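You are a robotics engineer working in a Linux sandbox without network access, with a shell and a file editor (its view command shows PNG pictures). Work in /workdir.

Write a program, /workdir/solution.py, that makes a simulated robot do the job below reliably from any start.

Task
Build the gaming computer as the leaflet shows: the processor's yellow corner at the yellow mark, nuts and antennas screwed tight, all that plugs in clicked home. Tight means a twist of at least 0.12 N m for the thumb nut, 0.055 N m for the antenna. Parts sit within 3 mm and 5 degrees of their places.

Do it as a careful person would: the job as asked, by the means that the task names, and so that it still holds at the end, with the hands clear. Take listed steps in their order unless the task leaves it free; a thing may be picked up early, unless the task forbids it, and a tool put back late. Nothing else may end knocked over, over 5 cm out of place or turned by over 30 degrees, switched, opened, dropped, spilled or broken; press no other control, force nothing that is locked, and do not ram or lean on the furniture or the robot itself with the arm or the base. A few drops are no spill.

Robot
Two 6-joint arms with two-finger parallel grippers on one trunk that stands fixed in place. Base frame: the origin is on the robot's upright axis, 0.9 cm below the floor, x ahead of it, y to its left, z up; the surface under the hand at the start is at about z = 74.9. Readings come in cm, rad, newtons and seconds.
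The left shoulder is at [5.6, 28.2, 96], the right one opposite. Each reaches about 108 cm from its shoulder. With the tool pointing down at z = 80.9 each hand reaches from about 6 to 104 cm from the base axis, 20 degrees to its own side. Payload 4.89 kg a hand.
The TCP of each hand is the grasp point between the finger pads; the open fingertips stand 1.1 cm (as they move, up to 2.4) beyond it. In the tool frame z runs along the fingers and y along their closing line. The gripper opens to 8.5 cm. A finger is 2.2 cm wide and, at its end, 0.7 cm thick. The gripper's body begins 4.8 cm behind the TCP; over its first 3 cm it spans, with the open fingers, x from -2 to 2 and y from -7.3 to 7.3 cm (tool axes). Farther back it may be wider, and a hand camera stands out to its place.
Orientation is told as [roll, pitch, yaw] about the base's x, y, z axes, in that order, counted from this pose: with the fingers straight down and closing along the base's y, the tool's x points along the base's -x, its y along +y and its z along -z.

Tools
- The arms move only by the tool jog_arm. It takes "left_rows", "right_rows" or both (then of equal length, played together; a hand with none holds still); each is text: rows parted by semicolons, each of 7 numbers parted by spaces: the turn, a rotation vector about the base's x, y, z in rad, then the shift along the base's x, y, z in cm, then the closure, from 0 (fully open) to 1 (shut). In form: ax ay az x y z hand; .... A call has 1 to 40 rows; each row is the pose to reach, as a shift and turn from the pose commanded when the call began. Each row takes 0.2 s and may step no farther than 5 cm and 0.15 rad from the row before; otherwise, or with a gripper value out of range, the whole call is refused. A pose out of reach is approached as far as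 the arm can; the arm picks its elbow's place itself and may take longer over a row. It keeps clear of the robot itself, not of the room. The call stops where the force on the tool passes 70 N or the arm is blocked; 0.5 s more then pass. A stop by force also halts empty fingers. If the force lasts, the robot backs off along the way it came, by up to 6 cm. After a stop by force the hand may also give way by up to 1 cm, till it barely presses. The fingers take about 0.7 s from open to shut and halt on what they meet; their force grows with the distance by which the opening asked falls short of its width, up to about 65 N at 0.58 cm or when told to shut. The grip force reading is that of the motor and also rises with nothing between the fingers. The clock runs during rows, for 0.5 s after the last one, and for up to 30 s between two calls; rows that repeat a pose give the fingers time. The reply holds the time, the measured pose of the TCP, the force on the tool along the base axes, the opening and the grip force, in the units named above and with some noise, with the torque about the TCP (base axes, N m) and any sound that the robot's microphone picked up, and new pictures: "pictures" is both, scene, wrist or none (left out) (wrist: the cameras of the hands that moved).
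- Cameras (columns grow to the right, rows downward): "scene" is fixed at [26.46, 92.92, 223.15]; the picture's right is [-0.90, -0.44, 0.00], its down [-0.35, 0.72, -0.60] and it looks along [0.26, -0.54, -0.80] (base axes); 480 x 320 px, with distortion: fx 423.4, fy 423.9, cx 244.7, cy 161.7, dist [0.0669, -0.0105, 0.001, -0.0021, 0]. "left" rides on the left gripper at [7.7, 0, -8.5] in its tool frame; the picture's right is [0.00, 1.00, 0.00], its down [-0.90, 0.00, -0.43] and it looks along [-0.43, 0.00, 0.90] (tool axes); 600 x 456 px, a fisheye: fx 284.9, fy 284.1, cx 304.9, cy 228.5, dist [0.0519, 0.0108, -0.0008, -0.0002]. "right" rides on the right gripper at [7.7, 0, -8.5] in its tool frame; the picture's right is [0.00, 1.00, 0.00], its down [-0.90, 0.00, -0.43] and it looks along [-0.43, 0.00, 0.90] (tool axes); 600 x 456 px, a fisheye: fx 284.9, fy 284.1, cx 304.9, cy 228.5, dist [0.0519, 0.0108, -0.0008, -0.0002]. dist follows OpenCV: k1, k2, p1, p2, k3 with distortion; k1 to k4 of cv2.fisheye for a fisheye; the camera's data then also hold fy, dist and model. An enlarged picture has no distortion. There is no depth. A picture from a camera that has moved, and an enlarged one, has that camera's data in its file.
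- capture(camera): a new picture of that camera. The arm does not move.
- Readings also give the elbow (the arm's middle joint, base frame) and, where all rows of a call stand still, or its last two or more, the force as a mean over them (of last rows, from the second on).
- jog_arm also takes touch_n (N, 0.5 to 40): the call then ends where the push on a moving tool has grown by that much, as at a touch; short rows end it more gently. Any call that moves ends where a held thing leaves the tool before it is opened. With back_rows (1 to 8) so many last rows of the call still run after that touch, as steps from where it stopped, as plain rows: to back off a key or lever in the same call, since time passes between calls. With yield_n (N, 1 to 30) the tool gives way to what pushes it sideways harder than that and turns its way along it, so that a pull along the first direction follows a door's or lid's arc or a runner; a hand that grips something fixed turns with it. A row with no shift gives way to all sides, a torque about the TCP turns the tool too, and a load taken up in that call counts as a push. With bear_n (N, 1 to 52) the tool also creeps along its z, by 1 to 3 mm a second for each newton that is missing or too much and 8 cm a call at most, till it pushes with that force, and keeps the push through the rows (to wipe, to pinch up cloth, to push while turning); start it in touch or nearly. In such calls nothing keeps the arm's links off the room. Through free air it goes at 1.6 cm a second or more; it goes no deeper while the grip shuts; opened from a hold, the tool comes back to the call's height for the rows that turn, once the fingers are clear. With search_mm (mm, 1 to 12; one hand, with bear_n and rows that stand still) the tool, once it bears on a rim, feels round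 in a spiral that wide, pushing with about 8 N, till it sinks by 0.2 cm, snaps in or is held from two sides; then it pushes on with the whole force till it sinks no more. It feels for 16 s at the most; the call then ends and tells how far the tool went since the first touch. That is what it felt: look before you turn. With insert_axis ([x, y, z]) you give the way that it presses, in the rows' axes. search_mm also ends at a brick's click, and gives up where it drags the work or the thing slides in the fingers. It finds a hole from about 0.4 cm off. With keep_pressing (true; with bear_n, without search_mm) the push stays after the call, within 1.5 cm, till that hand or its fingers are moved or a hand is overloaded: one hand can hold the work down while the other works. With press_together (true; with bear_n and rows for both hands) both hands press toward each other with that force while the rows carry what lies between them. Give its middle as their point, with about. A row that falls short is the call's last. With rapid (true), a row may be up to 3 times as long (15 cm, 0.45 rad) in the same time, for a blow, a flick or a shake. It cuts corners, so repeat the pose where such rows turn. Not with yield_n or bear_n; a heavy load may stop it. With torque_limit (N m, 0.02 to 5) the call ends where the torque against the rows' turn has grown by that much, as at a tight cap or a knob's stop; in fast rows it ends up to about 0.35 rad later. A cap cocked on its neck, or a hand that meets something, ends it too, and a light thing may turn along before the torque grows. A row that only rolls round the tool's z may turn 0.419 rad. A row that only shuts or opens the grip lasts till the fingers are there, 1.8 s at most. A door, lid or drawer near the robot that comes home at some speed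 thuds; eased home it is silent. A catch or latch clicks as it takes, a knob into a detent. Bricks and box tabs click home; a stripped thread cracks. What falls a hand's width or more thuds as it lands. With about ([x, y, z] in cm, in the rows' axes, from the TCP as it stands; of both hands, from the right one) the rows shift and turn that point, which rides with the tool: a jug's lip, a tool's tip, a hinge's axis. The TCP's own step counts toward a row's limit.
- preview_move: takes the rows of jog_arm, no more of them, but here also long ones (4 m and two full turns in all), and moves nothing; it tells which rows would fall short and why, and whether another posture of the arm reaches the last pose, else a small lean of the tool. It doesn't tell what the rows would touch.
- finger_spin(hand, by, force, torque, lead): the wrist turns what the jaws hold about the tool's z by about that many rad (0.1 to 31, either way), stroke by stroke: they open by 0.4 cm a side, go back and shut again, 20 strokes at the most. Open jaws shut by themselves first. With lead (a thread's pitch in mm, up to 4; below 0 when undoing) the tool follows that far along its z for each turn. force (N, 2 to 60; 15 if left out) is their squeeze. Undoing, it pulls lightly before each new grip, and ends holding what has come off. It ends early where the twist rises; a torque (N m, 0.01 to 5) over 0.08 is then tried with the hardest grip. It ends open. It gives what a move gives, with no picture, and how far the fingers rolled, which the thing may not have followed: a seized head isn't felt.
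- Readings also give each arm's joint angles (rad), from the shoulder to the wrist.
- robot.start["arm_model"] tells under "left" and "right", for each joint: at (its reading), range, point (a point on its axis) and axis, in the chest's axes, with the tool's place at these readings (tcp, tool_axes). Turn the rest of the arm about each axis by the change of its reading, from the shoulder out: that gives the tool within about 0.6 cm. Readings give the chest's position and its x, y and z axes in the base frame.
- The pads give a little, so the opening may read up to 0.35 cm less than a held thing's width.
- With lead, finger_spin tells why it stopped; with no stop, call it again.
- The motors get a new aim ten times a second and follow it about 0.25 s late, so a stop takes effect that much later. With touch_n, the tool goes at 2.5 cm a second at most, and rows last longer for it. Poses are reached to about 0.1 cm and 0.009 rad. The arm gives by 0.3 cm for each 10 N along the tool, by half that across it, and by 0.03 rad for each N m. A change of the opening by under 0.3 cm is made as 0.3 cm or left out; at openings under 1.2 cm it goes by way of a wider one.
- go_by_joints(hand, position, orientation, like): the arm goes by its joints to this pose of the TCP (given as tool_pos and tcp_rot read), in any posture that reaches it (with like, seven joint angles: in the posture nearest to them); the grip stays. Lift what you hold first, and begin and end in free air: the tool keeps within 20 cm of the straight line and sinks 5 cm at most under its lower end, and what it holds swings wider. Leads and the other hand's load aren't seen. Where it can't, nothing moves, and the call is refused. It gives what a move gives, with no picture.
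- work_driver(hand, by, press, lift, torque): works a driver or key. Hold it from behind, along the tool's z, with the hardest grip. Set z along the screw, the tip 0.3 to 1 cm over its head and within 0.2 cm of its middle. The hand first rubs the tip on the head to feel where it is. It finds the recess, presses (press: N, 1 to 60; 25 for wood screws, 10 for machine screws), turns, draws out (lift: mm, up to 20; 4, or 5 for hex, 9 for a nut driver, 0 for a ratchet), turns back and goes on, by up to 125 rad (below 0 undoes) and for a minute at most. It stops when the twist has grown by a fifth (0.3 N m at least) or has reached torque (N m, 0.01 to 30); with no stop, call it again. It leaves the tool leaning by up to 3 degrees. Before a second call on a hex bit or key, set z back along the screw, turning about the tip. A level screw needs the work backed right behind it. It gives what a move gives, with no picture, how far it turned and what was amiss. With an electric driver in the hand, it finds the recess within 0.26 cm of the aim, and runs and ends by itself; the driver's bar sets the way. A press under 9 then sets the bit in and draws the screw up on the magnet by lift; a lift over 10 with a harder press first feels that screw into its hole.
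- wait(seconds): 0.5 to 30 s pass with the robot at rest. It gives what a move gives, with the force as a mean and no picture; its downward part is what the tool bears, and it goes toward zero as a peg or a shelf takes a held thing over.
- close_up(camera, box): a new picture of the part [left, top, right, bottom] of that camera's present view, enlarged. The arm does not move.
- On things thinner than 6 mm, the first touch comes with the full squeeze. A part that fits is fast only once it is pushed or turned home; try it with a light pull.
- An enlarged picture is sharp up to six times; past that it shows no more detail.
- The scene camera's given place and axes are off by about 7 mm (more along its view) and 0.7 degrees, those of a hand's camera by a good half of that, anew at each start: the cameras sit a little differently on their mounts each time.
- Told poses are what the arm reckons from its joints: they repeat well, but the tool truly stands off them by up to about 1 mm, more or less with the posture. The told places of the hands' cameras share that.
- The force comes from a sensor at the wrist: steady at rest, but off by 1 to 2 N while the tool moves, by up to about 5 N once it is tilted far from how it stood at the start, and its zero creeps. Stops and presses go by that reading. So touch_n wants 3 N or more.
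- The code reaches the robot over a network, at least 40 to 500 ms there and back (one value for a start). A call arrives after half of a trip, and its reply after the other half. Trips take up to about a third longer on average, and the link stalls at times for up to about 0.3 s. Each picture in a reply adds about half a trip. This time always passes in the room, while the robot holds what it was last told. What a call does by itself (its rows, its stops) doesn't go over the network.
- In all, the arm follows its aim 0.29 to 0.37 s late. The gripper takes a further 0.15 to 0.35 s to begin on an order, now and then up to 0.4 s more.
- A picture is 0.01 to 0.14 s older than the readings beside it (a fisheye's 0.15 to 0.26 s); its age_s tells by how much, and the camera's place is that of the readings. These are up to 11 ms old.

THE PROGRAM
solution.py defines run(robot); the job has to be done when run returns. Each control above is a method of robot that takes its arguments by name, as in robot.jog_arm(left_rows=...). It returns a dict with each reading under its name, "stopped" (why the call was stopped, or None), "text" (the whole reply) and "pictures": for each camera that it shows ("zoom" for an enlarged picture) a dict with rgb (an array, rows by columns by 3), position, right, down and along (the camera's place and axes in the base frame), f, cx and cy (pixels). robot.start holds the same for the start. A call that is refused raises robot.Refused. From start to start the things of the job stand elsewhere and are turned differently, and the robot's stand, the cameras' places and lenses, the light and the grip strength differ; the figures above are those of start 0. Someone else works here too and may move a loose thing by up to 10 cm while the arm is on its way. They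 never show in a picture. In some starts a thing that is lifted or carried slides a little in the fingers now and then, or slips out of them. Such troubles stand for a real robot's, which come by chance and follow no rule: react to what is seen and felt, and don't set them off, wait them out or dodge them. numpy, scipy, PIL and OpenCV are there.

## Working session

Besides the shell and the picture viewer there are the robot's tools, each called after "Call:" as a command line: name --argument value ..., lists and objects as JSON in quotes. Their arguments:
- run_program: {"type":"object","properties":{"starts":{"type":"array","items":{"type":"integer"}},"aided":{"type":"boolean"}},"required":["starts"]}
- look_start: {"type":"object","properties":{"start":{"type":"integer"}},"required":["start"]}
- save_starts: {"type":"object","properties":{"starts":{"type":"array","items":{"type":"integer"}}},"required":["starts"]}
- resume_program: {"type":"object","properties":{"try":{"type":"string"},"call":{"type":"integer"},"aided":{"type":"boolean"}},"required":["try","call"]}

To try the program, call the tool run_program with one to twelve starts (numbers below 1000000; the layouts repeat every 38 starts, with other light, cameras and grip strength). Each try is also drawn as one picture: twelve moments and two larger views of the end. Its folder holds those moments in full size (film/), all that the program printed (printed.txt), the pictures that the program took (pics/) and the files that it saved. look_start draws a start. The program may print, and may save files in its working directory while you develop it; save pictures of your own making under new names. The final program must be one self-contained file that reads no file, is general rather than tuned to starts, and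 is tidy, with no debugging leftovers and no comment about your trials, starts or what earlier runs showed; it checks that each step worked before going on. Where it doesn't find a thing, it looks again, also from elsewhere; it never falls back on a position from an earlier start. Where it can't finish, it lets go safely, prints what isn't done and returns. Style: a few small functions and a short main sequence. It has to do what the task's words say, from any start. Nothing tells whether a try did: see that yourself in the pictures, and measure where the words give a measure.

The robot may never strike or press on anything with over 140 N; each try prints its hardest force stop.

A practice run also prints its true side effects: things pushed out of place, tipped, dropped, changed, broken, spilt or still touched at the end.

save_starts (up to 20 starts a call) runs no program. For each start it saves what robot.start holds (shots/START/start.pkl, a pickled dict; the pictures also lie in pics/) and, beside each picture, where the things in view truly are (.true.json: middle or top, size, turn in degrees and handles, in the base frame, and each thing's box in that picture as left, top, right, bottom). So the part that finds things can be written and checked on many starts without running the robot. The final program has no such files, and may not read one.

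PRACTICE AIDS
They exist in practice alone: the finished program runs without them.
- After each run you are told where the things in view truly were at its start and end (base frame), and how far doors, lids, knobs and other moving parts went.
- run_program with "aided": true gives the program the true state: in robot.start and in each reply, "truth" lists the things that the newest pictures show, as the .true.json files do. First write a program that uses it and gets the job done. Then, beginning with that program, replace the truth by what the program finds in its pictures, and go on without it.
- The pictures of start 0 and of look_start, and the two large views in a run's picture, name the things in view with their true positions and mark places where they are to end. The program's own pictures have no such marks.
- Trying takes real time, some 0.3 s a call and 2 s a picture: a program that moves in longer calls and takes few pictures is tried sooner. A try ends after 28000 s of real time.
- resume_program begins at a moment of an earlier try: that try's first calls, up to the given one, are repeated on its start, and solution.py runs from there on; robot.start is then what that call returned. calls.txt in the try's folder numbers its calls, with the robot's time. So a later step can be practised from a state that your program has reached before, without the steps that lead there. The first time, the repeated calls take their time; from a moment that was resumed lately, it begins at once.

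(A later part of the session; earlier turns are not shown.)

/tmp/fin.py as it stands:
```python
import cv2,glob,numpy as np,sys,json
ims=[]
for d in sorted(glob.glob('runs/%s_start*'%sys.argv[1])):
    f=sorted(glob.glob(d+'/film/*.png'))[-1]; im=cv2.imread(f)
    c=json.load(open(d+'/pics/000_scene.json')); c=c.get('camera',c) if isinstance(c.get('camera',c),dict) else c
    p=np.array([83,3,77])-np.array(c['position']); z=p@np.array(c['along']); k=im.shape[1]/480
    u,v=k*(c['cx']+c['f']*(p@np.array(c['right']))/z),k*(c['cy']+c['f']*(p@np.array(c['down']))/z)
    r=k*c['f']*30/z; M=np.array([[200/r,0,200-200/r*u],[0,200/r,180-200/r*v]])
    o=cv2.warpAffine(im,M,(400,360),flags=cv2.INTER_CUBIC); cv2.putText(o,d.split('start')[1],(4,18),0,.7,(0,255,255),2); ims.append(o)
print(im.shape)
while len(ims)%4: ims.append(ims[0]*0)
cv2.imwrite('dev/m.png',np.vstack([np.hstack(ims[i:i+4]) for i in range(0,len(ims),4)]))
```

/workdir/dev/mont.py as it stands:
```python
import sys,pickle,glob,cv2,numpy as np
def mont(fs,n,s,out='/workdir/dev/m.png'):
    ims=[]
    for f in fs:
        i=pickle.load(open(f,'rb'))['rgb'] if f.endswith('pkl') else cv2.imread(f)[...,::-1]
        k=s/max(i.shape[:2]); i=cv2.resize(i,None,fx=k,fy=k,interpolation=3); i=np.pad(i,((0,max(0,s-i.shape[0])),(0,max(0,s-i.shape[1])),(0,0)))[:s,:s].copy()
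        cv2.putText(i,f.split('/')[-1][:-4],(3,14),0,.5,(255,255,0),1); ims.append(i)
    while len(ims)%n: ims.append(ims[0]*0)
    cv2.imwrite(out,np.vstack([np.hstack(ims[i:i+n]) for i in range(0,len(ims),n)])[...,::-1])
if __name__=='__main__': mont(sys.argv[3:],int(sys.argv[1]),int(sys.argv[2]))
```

View /workdir/dev/m.png

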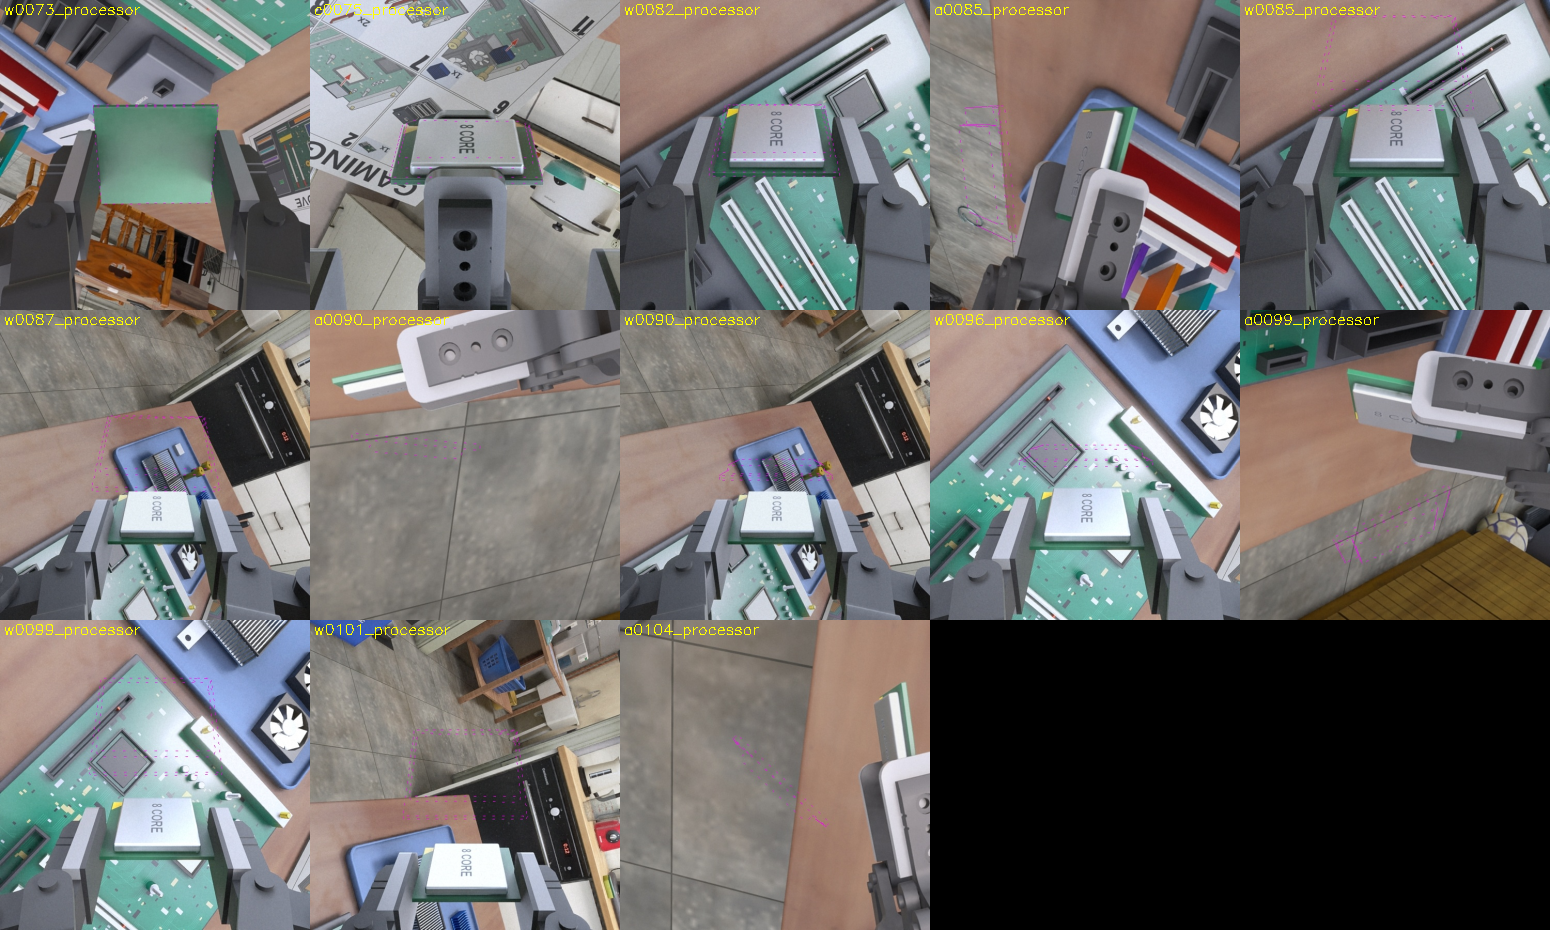

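```bash
cd /workdir && P=runs/049_start2400/pics; ls $P | grep png | sed 's/_.*//' | sort -n | tr '\n' ' '
```

```text
000 000 000 003 004 009 012 014 017 018 022 025 027 030 031 034 036 044 045 047 048 061 062 065 067 075 076 078 079 092 093 095 098 105 106 108 109 120 121 124 457 458 460 462 468 469 471 472 483 484 486 678 679 681 683 689 690 693 694 707 709 715 716 718 719 733 735 741 742 744 745 757 759 766 767 769 772 773 785 787 794 795 797 800 801 814 816 822 830 832 838 839 841 842 855 857 864 866 874 882 883 885 889 890 903 905 907 909 912 914 916 918 920 922 931 934 936 938 940 942 944 946 949 951 960 962 964 966 968 971 979 982 984 986 988 990 998 1002 1004 1006 1008 1010 1018 1021 1026 1028 1030 1032 1034 1042 1045 1047 1050 1052 1054 1063 1065 1068 1070 1073 1081 1084 1086 1088 1090 1092 1100 1103 1105 1110 1112 1114 1122 1125 1127 1131 1133 1136 1144 1147 1149 1153 1156 1158 1166 1169 1171 1174 1176 1178 1186 1189 1191 1195 1197 1199 1207 1211 1213 1217 1219 1221 1229 1232 1234 1239 1241 1243 1251 
```

```bash
cd /workdir && P=runs/049_start2400/pics; python dev/mont.py 5 320 $(for n in 907 909 912 914 916 918 920 922 931 934 936 938 940 942 944 946 949 951 960 979; do echo $P/${n}_zoom.png; done)
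```

```text
(no output)
```

View /workdir/dev/m.png

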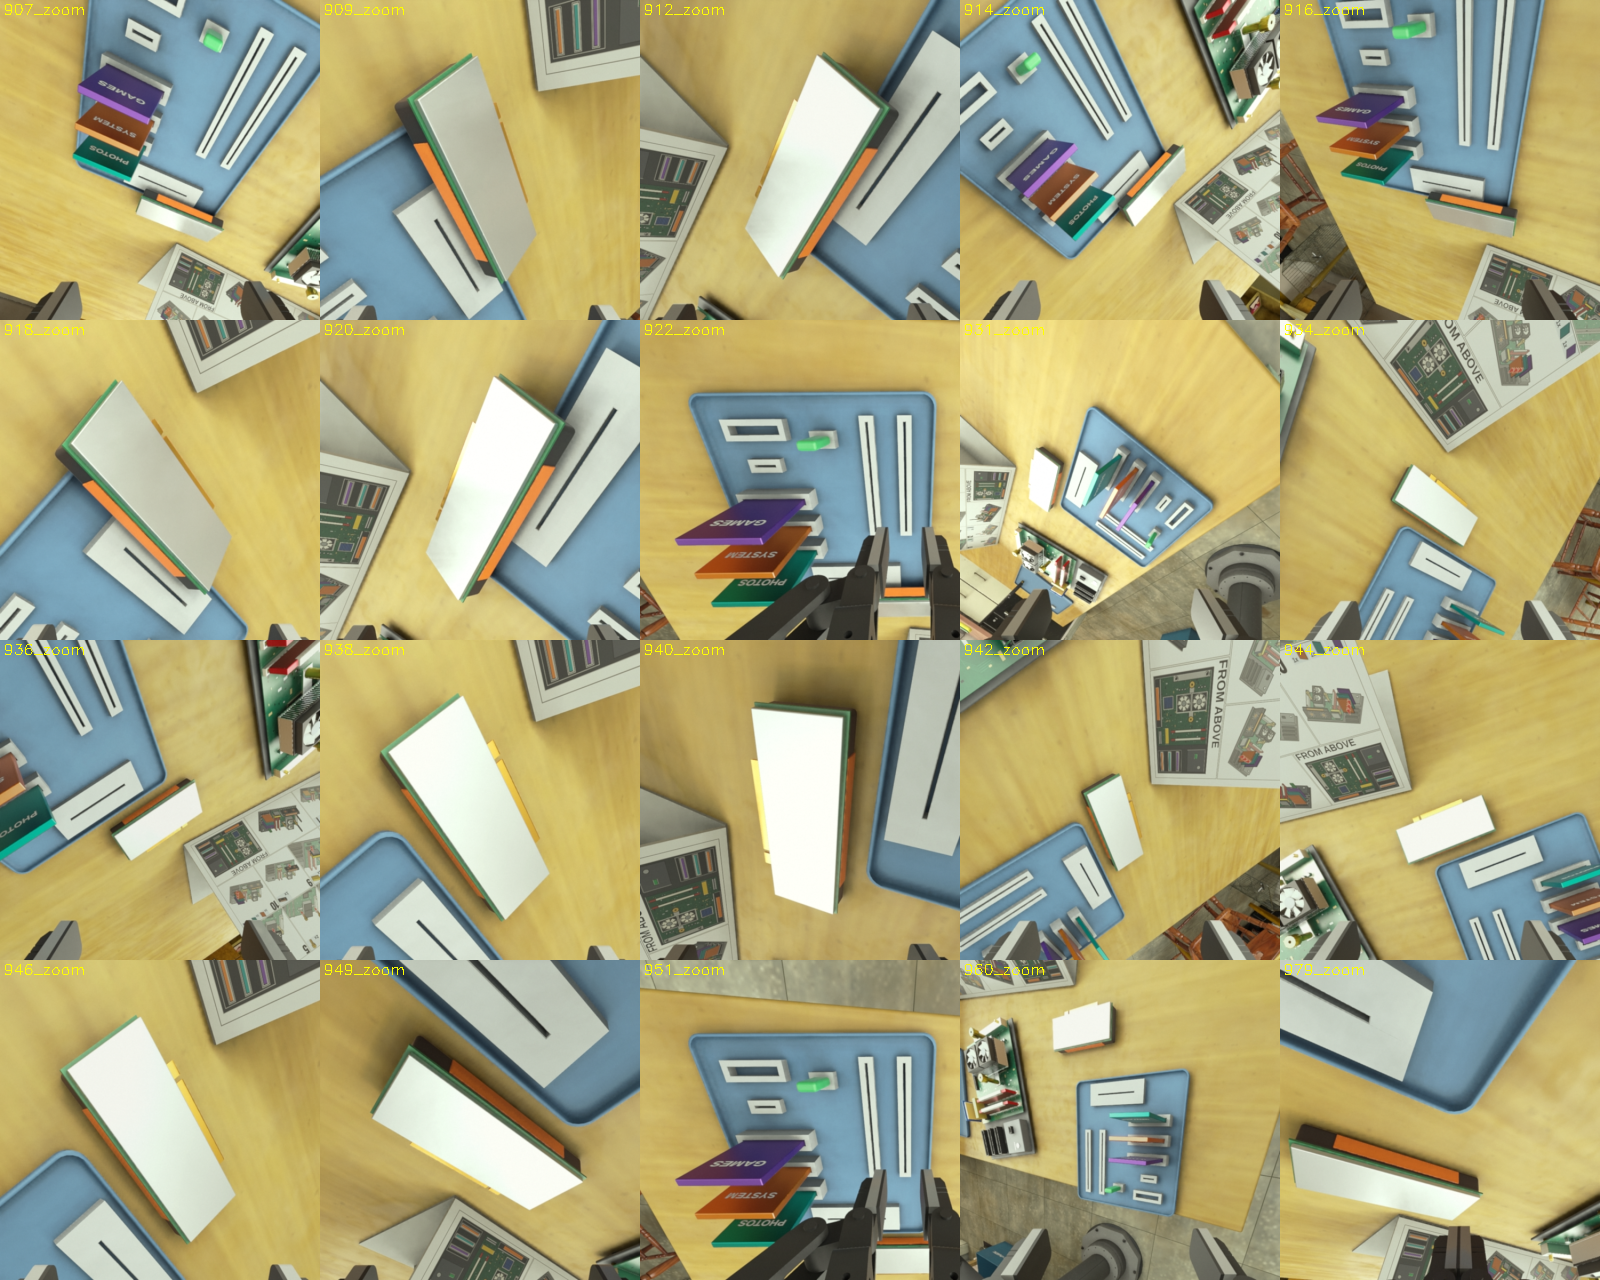

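```bash
cd /workdir && P=runs/049_start2400/pics; python dev/mont.py 6 266 $(for n in 971 979 990 998 1010 1018 1034 1042 1054 1063 1073 1081 1092 1100 1114 1122 1136 1144 1158 1166 1178 1186 1199 1207 1221 1229 1239 1241 1243 1251; do echo $P/${n}_zoom.png; done); sed -n 855,900p runs/049_start2400/calls.txt | tr '\n' ';'; cat $P/1251_zoom.json | head -c 900
```

```text
855 1597.6 s close_up;856 1605.3 s jog_arm;857 1605.3 s close_up;858 1620.0 s jog_arm;859 1620.1 s close_up;860 1622.3 s jog_arm;861 1624.8 s jog_arm;862 1626.6 s jog_arm;863 1629.2 s jog_arm;864 1630.8 s jog_arm;865 1632.1 s jog_arm;866 1637.5 s jog_arm;867 1639.7 s jog_arm;868 1639.8 s close_up;869 1649.8 s jog_arm;870 1649.9 s close_up;871 1654.6 s jog_arm;872 1654.7 s close_up;873 1678.7 s jog_arm;874 1678.8 s close_up;875 1685.6 s jog_arm;876 1685.7 s close_up;877 1697.7 s jog_arm;878 1697.8 s close_up;879 1706.0 s jog_arm;880 1706.1 s close_up;881 1735.1 s jog_arm;882 1735.2 s close_up;883 1740.7 s jog_arm;884 1740.7 s close_up;885 1755.8 s jog_arm;886 1755.9 s close_up;887 1758.2 s jog_arm;888 1760.8 s jog_arm;889 1762.4 s jog_arm;890 1765.0 s jog_arm;891 1766.5 s jog_arm;892 1767.9 s jog_arm;893 1773.9 s jog_arm;894 1775.9 s jog_arm;895 1776.0 s close_up;896 1781.1 s jog_arm;897 1781.2 s close_up;898 1786.9 s jog_arm;899 1786.9 s close_up;900 1813.0 s jog_arm;{"position": [85.52, 1.79, 84.76], "right": [0.2598, 0.9657, 0.0013], "down": [0.4374, -0.119, 0.8913], "along": [0.8609, -0.231, -0.4532], "f": 406.2, "cx": 272.1, "cy": 470.1, "age_s": 0.17}
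```

View /workdir/dev/m.png

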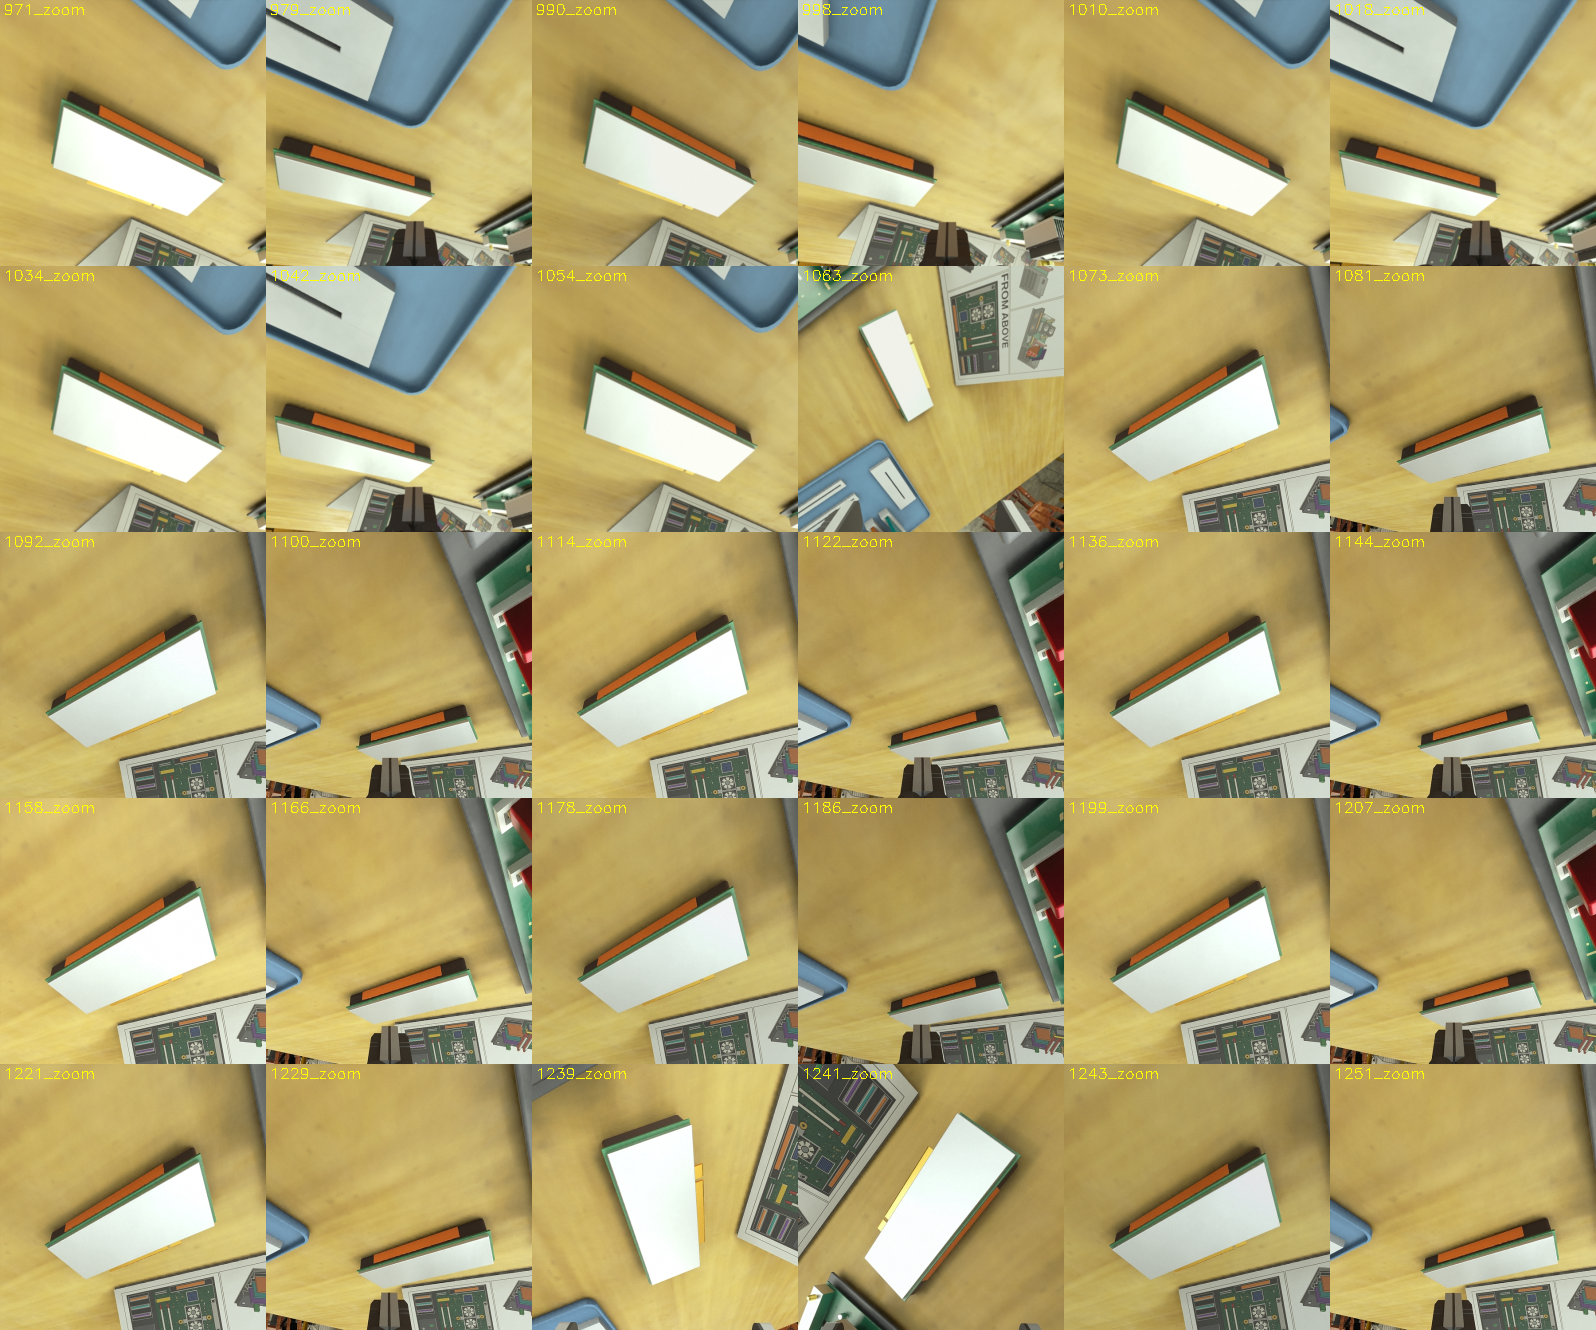

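```bash
cd /workdir && ls dev | tr '\n' ' '; echo; for d in runs/0[34]*; do [ -f $d/log.txt ] && n=$(grep -c -E "^plan .* pull" $d/log.txt) && [ $n -gt 0 ] && echo $d $n $(grep -E "^plan .* (pull|shove|drag)" $d/log.txt | awk '{print $3}' | tr '\n' ' ') T:$(grep -c "TROUBLE.*graphics" $d/log.txt); done; cat src/a_geom.py | sed -n 1,140p | grep -E "^def |^[A-Z]|\"\"\"" | head -70; grep -n -A12 "^GRAPHICS_CARD" src/b_shapes.py; grep -n -A22 "^def gripper" src/*.py;  grep -n -A4 "^def fingertip(" src/*.py
```

```text
M0.pk a1.py a2.py after.py ba.py ba2.py blob.py brief.py build.py cal.py cal2.py cal3.py card.py card2.py cards.pk cases.py cl.py col.py comp.py crop.py d1.py d2.py d3.py dims.py dry.py ds.py ed.py ev.py ev.sh ev2.py ev3.py ev4.py fitlib.py fr.png frame1.pk frameT.pk he0.pk he006.pk he007.pk layout.py leaf.png lf.py lf2.py lf3.py lib.py lib0.py loc.py lt.png m.png m1.py m2.py m3.py m4.py m5.py m6.py mA.png mB.png mC.png mont.py nf.py ov.py pads.py pads2.py part.sh plan.py poses0.pk probe_twist.py pushes.py rt.png seg.py sh.out sh.pkl sh.py sh2.py sim.py slots.pk solution_040.py solution_049.py solution_next.py sp.py src_040 src_049 stitch.py strokes.py sw.py t.py t2.py tab.py tab2.py top.py tt.py unused.py vt.py x_blob.py x_cal.py x_cfg.py x_crack.py x_dbg.py x_drag.py x_mech.py x_only.py x_sub.py x_survey.py x_t1.py x_t2.py x_tw.py yc.py 
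runs/035_start120 2 drag drag pull pull shove drag T:0
runs/035_start131 2 drag pull pull shove drag T:1
runs/035_start169 1 drag pull shove drag T:0
runs/038_start191 1 pull T:0
runs/038_start194 1 drag pull shove drag T:0
runs/038_start197 1 drag pull shove drag T:0
runs/038_start200 2 drag pull pull shove drag T:0
runs/039_start131 2 pull drag pull drag T:0
runs/043_start1080 1 pull T:1
runs/043_start1121 1 drag pull shove drag T:0
runs/043_start761 1 pull T:0
runs/043_start881 1 drag pull shove drag T:0
runs/043_start960 1 drag pull shove drag T:0
runs/044_start1080 1 shove shove pull T:0
runs/048_start1854 2 pull pull T:0
"""Builds the gaming computer of the leaflet with two arms and their hand cameras.
Every thing is a model of boxes and rods. The hand cameras fit these models to their pictures, a planner picks
Lengths are in cm, angles in rad; poses are 4 x 4 matrices in the base frame.
"""
X, Y, Z = np.eye(3)
DOWN = np.diag([-1.0, 1, -1, 1])
NOTHING = np.zeros((0, 4, 3))
RANDOM = np.random.default_rng(0)
    """A step did not work. cost: how much of the patience for a part that uses up."""
def pose(shift=(0, 0, 0), turn=(0, 0, 0)):
    """Poses from shifts and rotation vectors."""
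def from_axes(x, y, z, origin=(0, 0, 0)):
def yawed(angles):
def scaling(factor):
def inv(T):
def apply(T, points):
def carry(T, rows):
    """Moves items that consist of a point followed by vectors, by one pose or by many."""
def about(point, change):
    """The motion that shifts by change[:3] and turns by change[3:] about a point."""
def rotvec(T):
def norm(v):
def dot(a, b):
def unit(v):
def gap(A, B):
    """How far apart two poses are: the distance and the angle."""
def corners(solids):
def clearance(movers, obstacles, enough=1.5):
    """For each set of boxes in movers, its distance from the obstacle boxes (a box: its middle and half axes)."""
def separation(directions, spans, apart):
def hidden(points, eye, solids):
    """Which points lie behind one of the boxes, seen from the eye."""
181:GRAPHICS_CARD = Kind(
182-    joined(hull(-7.5, 7.5, -1.9, 0.42, 0.85, 6.8), hull(-4.2, 4.2, -1.9, 0.42, 0, 6.8),
183-           block(0, 0, 15, 0.17, 0.85, 6.8, "board"), block(0, -0.99, 14.5, 1.82, 0.9, 6.55, "black", 0.18),
184-           block(0, 0.25, 14.5, 0.34, 0.9, 6.56, "white"), block(0, -1.02, 10, 1.2, 6.55, 6.69),
185-           block(-3.69, 0, 1.02, 0.16, 0, 0.85, "yellow"), block(0.66, 0, 7.08, 0.16, 0, 0.85, "yellow"),
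186-           *(rod(x, 3.78, size, 1.9, 1.9, colour).moved(STANDING)
187-             for x in (-3.6, 3.6) for size, colour in ((5.04, "grey"), (1.63, "orange")))),
188-    ((0, 1, 2.4, 0),), 0.79, 0.5)
189-FLASH_KEY = Kind(
190-    joined(block(0, 0, 1.8, 0.87, 1.12, 5.1, "green", 0.25), block(0, 0, 1.2, 0.45, 0, 1.12, "yellow")),
191-    ((0, 0, 2.2, 0), (0, 1, 2.2, 0.5)), 0.87, 0.53, turns=2)
192-ANTENNA = Kind(
193-    joined(rod(0, 0, 1.27, 1.13, 8.25, "black"), rod(0, 0, 1.3, 0, 1.13, "gold"), hull(-0.3, 0.3, -0.3, 0.3, 8, 8.7)),
src/b_shapes.py:238:def gripper(opening):
src/b_shapes.py-239-    """The boxes of a hand in its tool axes: four for the pads, two for their backs, and then the rest."""
src/b_shapes.py-240-    y, tip = opening / 2, fingertip(opening)
src/b_shapes.py-241-    finger = [(0.7, y, y + 0.75, tip - 3.8, tip), (1.1, y, y + 0.75, tip - 3.8, tip - 0.4),
src/b_shapes.py-242-              (0.75, y + 0.7, y + 1.35, tip - 3.9, tip - 0.65),
src/b_shapes.py-243-              (1.45, y + 0.3, 0.85 * y + 3.8, tip - 5.6, tip - 3.8), (2, y + 0.3, 0.5 * y + 5.3, tip - 7.5, tip - 5.6)]
src/b_shapes.py-244-    body = [(-2, 2, -3.8, 3.8, -8, -4.9), (-2, 2, -7.3, 7.3, -10.8, tip - 7.5), (-5.5, 3.3, -3.8, 3.8, -11.6, -7.9),
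src/b_shapes.py-245-            (6.2, 9.8, -1.6, 1.6, -12, -8.1), (3, 7, -1.6, 1.6, -13.5, -10), (-3.9, 3.9, -3.9, 3.9, -30, -10.3)]
src/b_shapes.py-246-    return np.array([box(-x, x, side * y0, side * y1, z0, z1) for x, y0, y1, z0, z1 in finger for side in (-1, 1)]
src/b_shapes.py-247-                    + [box(*sides) for sides in body])
src/b_shapes.py-248-
src/b_shapes.py-249-
src/b_shapes.py:224:def fingertip(opening):
src/b_shapes.py-225-    """How far the fingertips stand beyond the TCP."""
src/b_shapes.py-226-    return np.sqrt(5.7 ** 2 - (opening / 2 - 0.6) ** 2) - 3.27
src/b_shapes.py-227-
src/b_shapes.py-228-
```

```bash
cd /workdir && python /tmp/fin.py 049 && cp dev/m.png dev/fin049.png; P=runs/049_start2602/pics; ls $P | grep png | sed 's/_.*//' | sort -n | tr '\n' ' '
```

```text
(400, 640, 3)
000 000 000 003 004 008 011 013 016 017 022 024 027 029 030 033 035 043 053 055 063 064 066 067 080 081 085 087 095 096 098 099 110 111 114 116 123 124 126 127 138 139 142 645 646 648 650 656 657 659 660 669 670 672 989 990 992 994 1000 1001 1004 1005 1018 1020 1026 1027 1029 1030 1043 1045 1052 1053 1055 1056 1068 1070 1076 1077 1079 1082 1083 1093 1094 1096 1099 1100 1109 1110 1113 1117 1118 1129 1132 1133 1135 1138 1139 1148 1149 1151 1154 1155 1169 1171 1177 1178 1180 1183 1184 1193 1194 1201 1204 1205 1214 1215 1217 1220 1221 1231 1234 1235 1238 1241 1242 1251 1252 1254 1257 1258 1271 1273 1276 1278 1280 1282 1289 1291 1300 1301 1303 1306 1307 1320 1322 1328 1329 1331 1332 1343 1345 1351 1352 1354 1355 1368 1370 1372 1375 1377 1379 1388 1390 1392 1394 1396 1398 1400 1406 1407 1409 1412 1413 1425 1426 1428 1431 1432 1444 1446 1452 1453 1455 1456 1466 1468 1474 1475 1477 1478 1488 1490 1496 1497 1499 1500 1511 1513 1519 1520 1522 1523 1536 1538 1544 1545 1547 1550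 1551 1560 1561 1563 1807 1808 1810 1813 1815 1817 1819 1821 1823 1825 1831 1832 1834 1837 1838 1848 1849 1851 1982 1983 
```

View /workdir/dev/fin049.png

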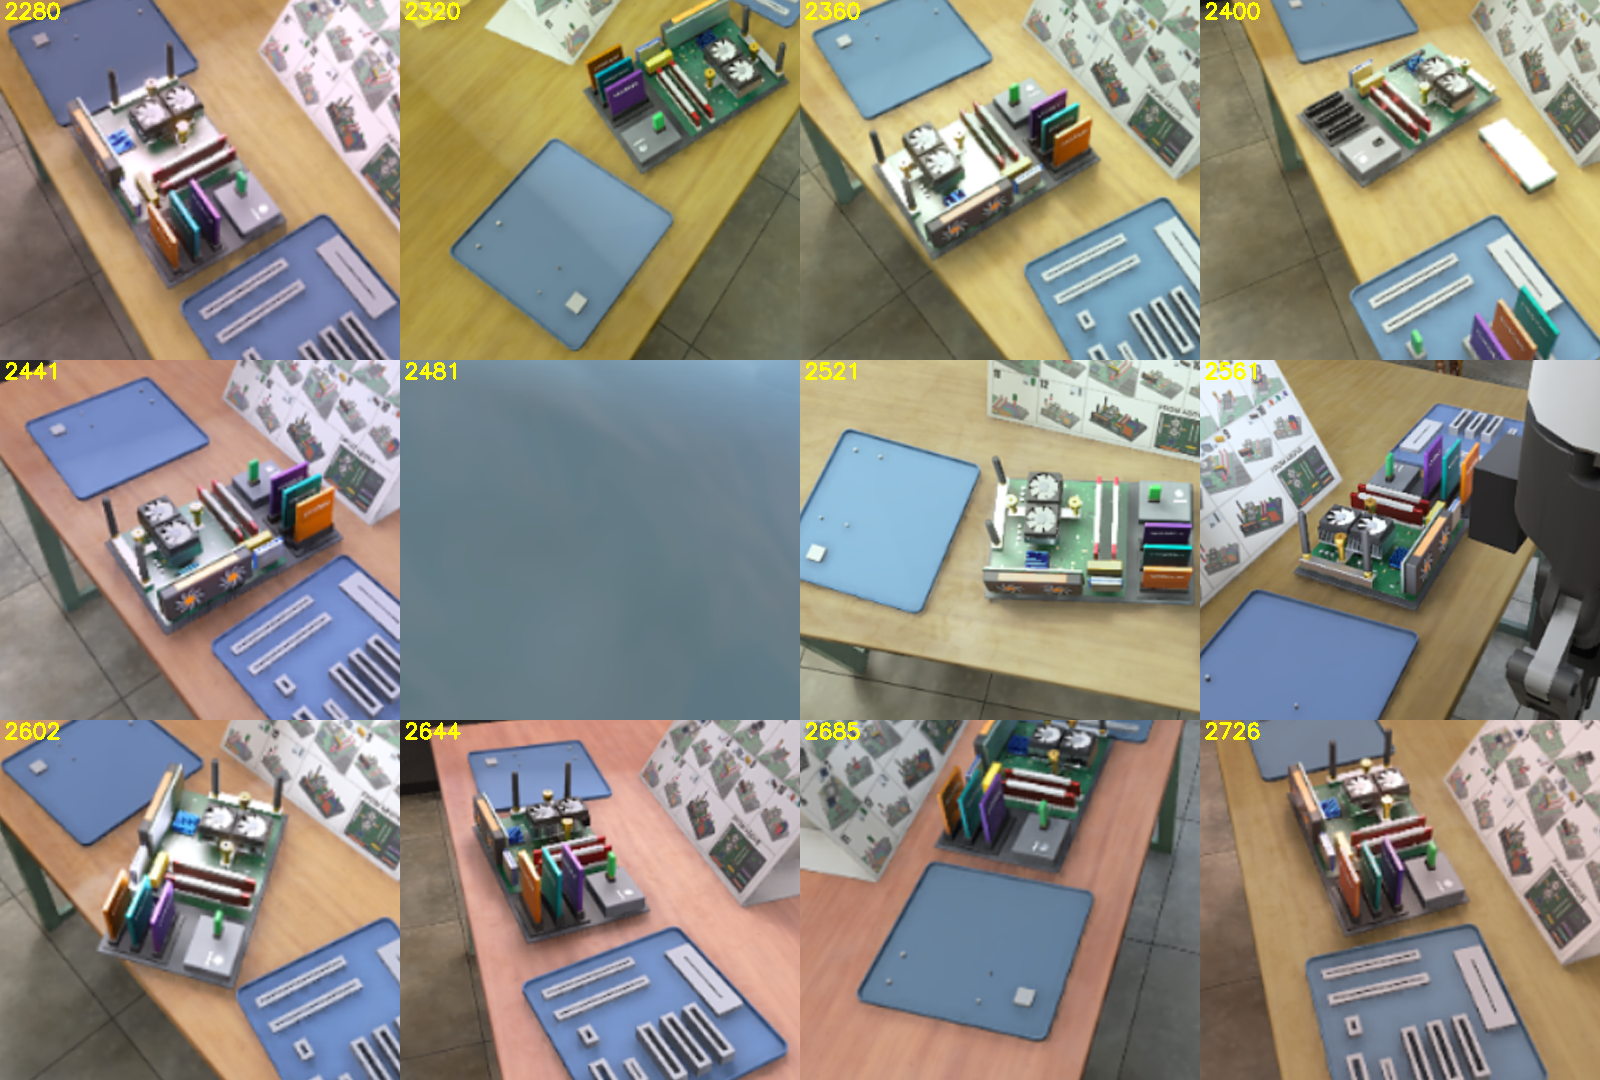

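```bash
cd /workdir && cat dev/x_only.py dev/x_cfg.py dev/part.sh dev/x_sub.py dev/build.py; P=runs/049_start2481/pics; Q=runs/049_start2602/pics; python dev/mont.py 5 320 $(ls $P | grep png | sort -n | tail -5 | sed "s#^#$P/#") $(for n in 1076 1077 1079 1082 1083 1094 1096 1099 1110 1113 1117 1129 1135 1138 1154; do echo $Q/${n}_zoom.png; done)
```

```text
@wrap
def _install(old,b,p):
    if p.name=='processor': TWEAK(b,p); old(b,p)
ALWAYS=['processor']
DROPS=[['processor']]
CAP=1500
awk "/===== .*$2/{f=1;print;next} /=====/{f=0} f" runs/$1/log.txt | grep "sharpen\|TROUBLE\|plan\|DROP\|heard" | python -c "
import sys,re
for l in sys.stdin:
    if l.startswith('sharpen'): print('S%.2f'%max(float(x) for x in re.findall(r'/(-?[\d.]+)',l)),l[l.index('['):].strip())
    else: print(l.strip()[:130])" | head -${3:-12}
DR=np.random.default_rng(0); DROP=set(); SUB=set()
@wrap
def _look_around(old,b):
    global DR
    DR=np.random.default_rng(int(abs(sum(b.robot.start['left_tool_pos']))*100)); old(b)
    SUB.update(ALWAYS); 
    for group in DROPS: DROP.add(str(DR.choice(group)))
    SUB.update(DROP)
    if any('nut' in n or 'fan' in n for n in SUB): SUB.update(['cooler'])
    if 'cooler' in SUB: SUB.add('processor')
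@wrap
def _install(old,b,p):
    if p.name not in SUB: return
    FINDS[0]=0
    try: old(b,p)
    except Trouble as e: log('TROUBLE',N[0],'GAVE UP'); clear_hands(b)
FINDS=[0]
@wrap
def _best_find(old,*a):
    FINDS[0]+=1
    if FINDS[0]>(9 if a[1].name!='graphics card' else 22): raise Trouble('too many looks',cost=100)
    return old(*a)
_travel=Bench.travel
def travel(b,arm,goal):
    if arm.load and arm.load.name in DROP:
        DROP.remove(arm.load.name); tools=b.route(arm,goal); i=DR.integers(min(len(tools),12)); log('DROP at',i,len(tools))
        arm.jog(tools[:i+1]); arm.opening=arm.width+1; arm.jog([tools[i]]+[[*tools,goal][i+1]]*3)
    _travel(b,arm,goal)
Bench.travel=travel
import sys,glob
extra=sys.argv[1:]
src=''.join(open(f).read() for f in sorted(glob.glob('/workdir/src/*.py')))
open('/workdir/dev/lib.py','w').write(src)
open('/workdir/solution.py','w').write(src.rstrip()+'\n'+''.join('\n\n'+open(f).read() for f in extra))
```

View /workdir/dev/m.png

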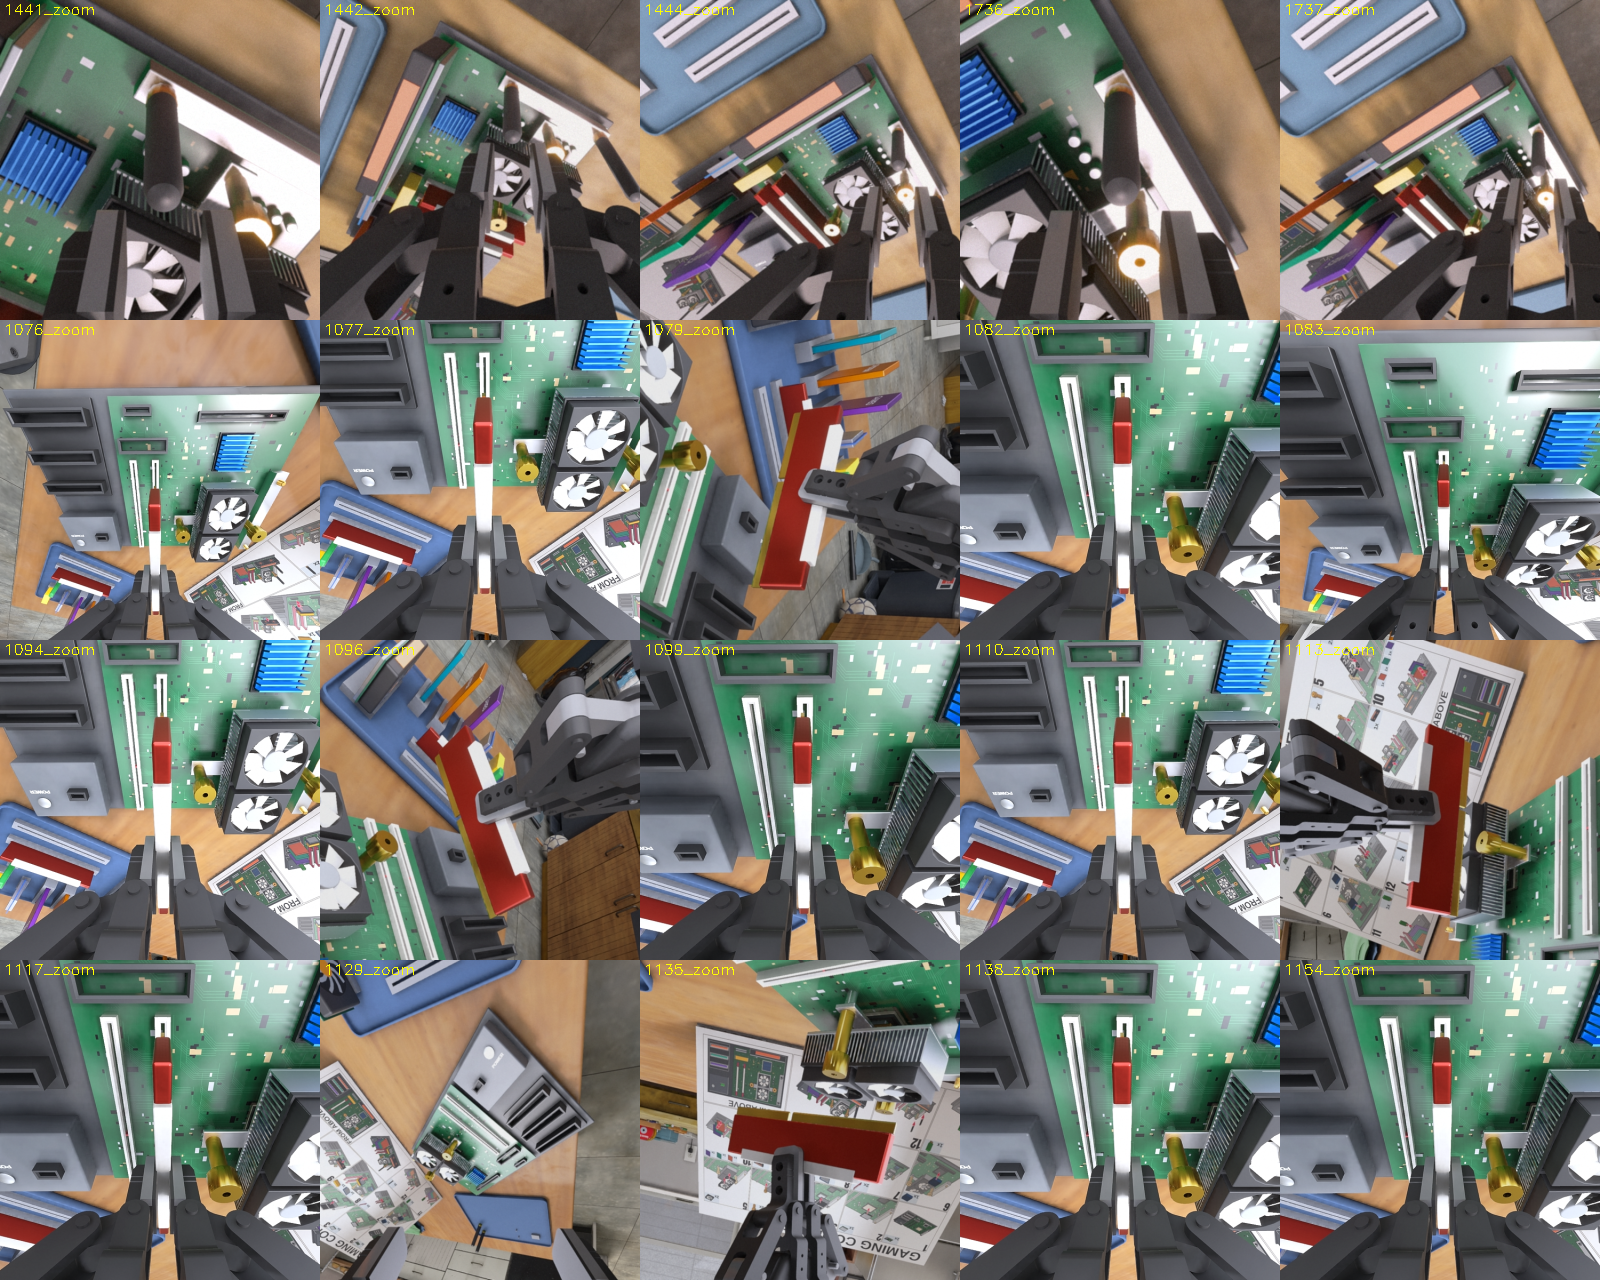

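```bash
cd /workdir && cat > dev/x_cfg.py <<'E'
ALWAYS=['first memory stick','second memory stick','graphics card']
DROPS=[]
CAP=900
E
python dev/build.py dev/x_dbg.py dev/x_sub.py dev/x_cfg.py; for r in 043_start881 043_start960 043_start1121 043_start761; do echo $r; grep -A14 -m1 -E "^plan .* pull" runs/$r/log.txt | grep -E "bear_n|watch" | cut -c1-200; done
```

```text
043_start881
watch graphics card .46/.96 .46/.98 [.03 -.01 0.] [-0. 0. .1] TRUE [.03 -.06 .07] tilt 90
679 1429s r 6 bear_n=6.6 [100.43 -12.7 78.08] F [-1.1 .3 6.5] Mz .03 w .0 74.7 
680 1430s r 6 bear_n=6.6 [97.1 -14.75 78.08] F [2.2 2.6 4.2] Mz .01 w .0 74.4 
watch graphics card .44/.89 .44/.88 [.07 .2 .07] [-.1 .1 -.5] TRUE [.07 -.02 0.] tilt 90
043_start960
watch graphics card .55/1.09 .54/1.07 [-.02 0. 0.] [0. 0. .1] TRUE [-.01 .08 .03] tilt 90
724 1602s r 6 bear_n=6.9 [104.7 -23.26 79.93] F [-1.7 1.1 7.] Mz -.09 w .0 74.6 
725 1604s r 6 bear_n=6.9 [99.74 -19.96 79.95] F [1.1 -.3 6.7] Mz -.12 w .0 74.9 
watch graphics card .56/1.06 .55/1.03 [-.02 -.01 -0.] [.1 -.3 -1.3] TRUE [-.04 .12 .03] tilt 90
043_start1121
watch graphics card .65/1.02 .64/1.01 [.03 -.02 0.] [-0. -0. .2] TRUE [-.02 .06 0.] tilt 90
932 2044s r 6 bear_n=6.9 [104.28 -20.44 79.06] F [-1.7 1. 6.9] Mz -.09 w .0 43.7 
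933 2046s r 6 bear_n=6.9 [100.28 -20.24 79.06] F [2.3 1.1 6.8] Mz -.12 w .0 43.3 
watch graphics card .69/1.07 .67/1.05 [.06 .04 .05] [-0. -.2 .1] TRUE [-.07 .03 -.04] tilt 90
043_start761
watch graphics card .33/.82 .33/.81 [-0. .03 0.] [0. -0. .1] TRUE [-.04 .04 -.08] tilt 90
754 1700s r 6 bear_n=7.9 [100.66 -26.19 80.54] F [.1 -.2 6.8] Mz .02 w .0 62.3 
755 1703s r 6 bear_n=7.9 [94.17 -21.62 80.48] F [2.8 -1.3 7.2] Mz .0 w .0 62.7 
watch graphics card .46/.95 .46/.95 [.07 .08 -.03] [-0. -2.2 3.4] TRUE [-.11 .05 -.05] tilt 91
```

Call:
run_program --starts '[2400,2602]' --aided true

```text
start 2400: the program ran to its end; ended at 913 s after 253 calls; force stops 0; side effects: none; picture: runs/050_start2400/film.png
truly, at the start (base frame, cm): computer frame middle [87.7, 15.9, 75.6], turned -155.0 degrees; processor middle [72.6, 50.5, 74.8], turned -80.0 degrees; cooler middle [78.3, 40.5, 75.5], turned -80.0 degrees; thumb nut middle [77.6, 53.2, 75.9], turned -80.0 degrees; cooler fan middle [89.4, 45.5, 74.5], turned -80.0 degrees; antenna middle [89.7, 55.3, 77.9], turned -80.0 degrees; thumb nut middle [78.3, 49.1, 75.9], turned -80.0 degrees; cooler fan middle [90.5, 39.2, 74.5], turned -80.0 degrees; antenna middle [90.4, 51.1, 77.9], turned -80.0 degrees; small heat sink middle [84.0, 52.2, 74.5], turned -80.0 degrees; memory stick middle [88.4, -10.3, 75.7], turned -74.0 degrees; memory stick middle [89.4, -13.9, 75.7], turned -74.0 degrees; power module middle [86.9, -26.0, 75.5], turned -74.0 degrees; sound card middle [90.4, -25.1, 76.2], turned -74.0 degrees; graphics card middle [106.0, -7.8, 75.3], turned -75.0 degrees; purple drive middle [93.9, -23.6, 78.5], turned -74.0 degrees
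truly, at the end (base frame, cm): computer frame middle [87.5, 16.1, 75.6], turned -155.0 degrees; processor middle [72.6, 50.5, 74.8], turned -80.0 degrees; cooler middle [78.3, 40.5, 75.5], turned -80.0 degrees; thumb nut middle [77.6, 53.2, 75.9], turned -80.0 degrees; cooler fan middle [89.4, 45.5, 74.5], turned -80.0 degrees; antenna middle [89.7, 55.3, 77.9], turned -80.0 degrees; thumb nut middle [78.3, 49.1, 75.9], turned -80.0 degrees; cooler fan middle [90.5, 39.2, 74.5], turned -80.0 degrees; antenna middle [90.4, 51.1, 77.9], turned -80.0 degrees; small heat sink middle [84.0, 52.2, 74.5], turned -80.0 degrees; memory stick middle [87.9, 13.6, 77.2], turned -155.0 degrees; memory stick middle [85.5, 12.5, 77.2], turned -155.0 degrees; power module middle [79.4, -29.9, 75.5], turned -73.0 degrees; sound card middle [82.8, -28.9, 76.2], turned -73.0 degrees; graphics card middle [105.7, -7.9, 74.6], turned -74.0 degrees; purple drive middle [86.3, -27.3, 78.5], turned -73.0 degrees
Trying the graphics card again: the graphics card is not where it was
Trying the graphics card again: the graphics card is not where it was
Trying the graphics card again: the graphics card is not where it was
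Trying the graphics card again: the graphics card is not where it was
Trying the graphics card again: the graphics card is not where it was
Trying the graphics card again: the graphics card is not where it was
travel(arm, tool)
    ~~~~~~~~~~~~^^^^^^^^^^^
  File "solution.py", line 2315, in travel
    _travel(b,arm,goal)
    ~~~~~~~^^^^^^^^^^^^
  File "solution.py", line 1057, in travel
    stopped = arm.jog([*tools, goal])
  File "solution.py", line 2226, in jog
    r=_jog(a,tools,**k); e=(a.tool-tools[-1])[:3,3]
  File "solution.py", line 507, in jog
    reply = self.read(self.robot.jog_arm(**{self.side + "_rows": text}, **options))
                      ~~~~~~~~~~~~~~~~~~^^^^^^^^^^^^^^^^^^^^^^^^^^^^^^^^^^^^^^^^^^
  File "solution.py", line 2253, in f
    if r.get('clock',0)>CAP: raise RuntimeError('clock cap')
                             ^^^^^^^^^^^^^^^^^^^^^^^^^^^^^^^
RuntimeError: clock cap

start 2602: the program ran to its end; ended at 291 s after 118 calls; force stops 0; side effects: none; picture: runs/050_start2602/film.png
truly, at the start (base frame, cm): computer frame middle [84.1, 1.2, 76.1], turned -141.0 degrees; processor middle [75.0, 39.7, 75.2], turned -88.0 degrees; cooler middle [79.9, 28.1, 75.9], turned -88.0 degrees; thumb nut middle [80.8, 42.0, 76.4], turned -88.0 degrees; cooler fan middle [92.6, 32.0, 74.9], turned -88.0 degrees; antenna middle [94.2, 42.6, 78.6], turned -88.0 degrees; thumb nut middle [81.0, 37.4, 76.4], turned -88.0 degrees; cooler fan middle [92.9, 25.0, 74.9], turned -88.0 degrees; antenna middle [94.4, 38.0, 78.6], turned -88.0 degrees; small heat sink middle [87.6, 40.0, 74.9], turned -88.0 degrees; memory stick middle [82.5, -23.2, 76.2], turned -88.0 degrees; memory stick middle [82.7, -27.3, 76.2], turned -88.0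 degrees; power module middle [77.0, -39.5, 75.9], turned -88.0 degrees; sound card middle [80.9, -39.4, 76.8], turned -88.0 degrees; graphics card middle [96.9, -30.0, 77.7], turned -88.0 degrees; purple drive middle [85.0, -38.7, 79.3], turned -88.0 degrees
truly, at the end (base frame, cm): computer frame middle [83.9, 1.0, 76.1], turned -141.0 degrees; processor middle [75.0, 39.7, 75.2], turned -88.0 degrees; cooler middle [79.9, 28.1, 75.9], turned -88.0 degrees; thumb nut middle [80.8, 42.0, 76.4], turned -88.0 degrees; cooler fan middle [92.6, 32.0, 74.9], turned -88.0 degrees; antenna middle [94.2, 42.6, 78.6], turned -88.0 degrees; thumb nut middle [81.0, 37.4, 76.4], turned -88.0 degrees; cooler fan middle [92.9, 25.0, 74.9], turned -88.0 degrees; antenna middle [94.4, 38.0, 78.6], turned -88.0 degrees; small heat sink middle [87.6, 40.0, 74.9], turned -88.0 degrees; memory stick middle [85.0, -1.6, 77.8], turned -141.0 degrees; memory stick middle [82.7, -3.4, 77.8], turned -141.0 degrees; power module middle [77.0, -39.5, 75.9], turned -88.0 degrees; sound card middle [80.9, -39.4, 76.8], turned -88.0 degrees; graphics card middle [84.8, 13.5, 79.3], turned -141.0 degrees; purple drive middle [85.0, -38.7, 79.3], turned -88.0 degrees
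The computer is built.
```

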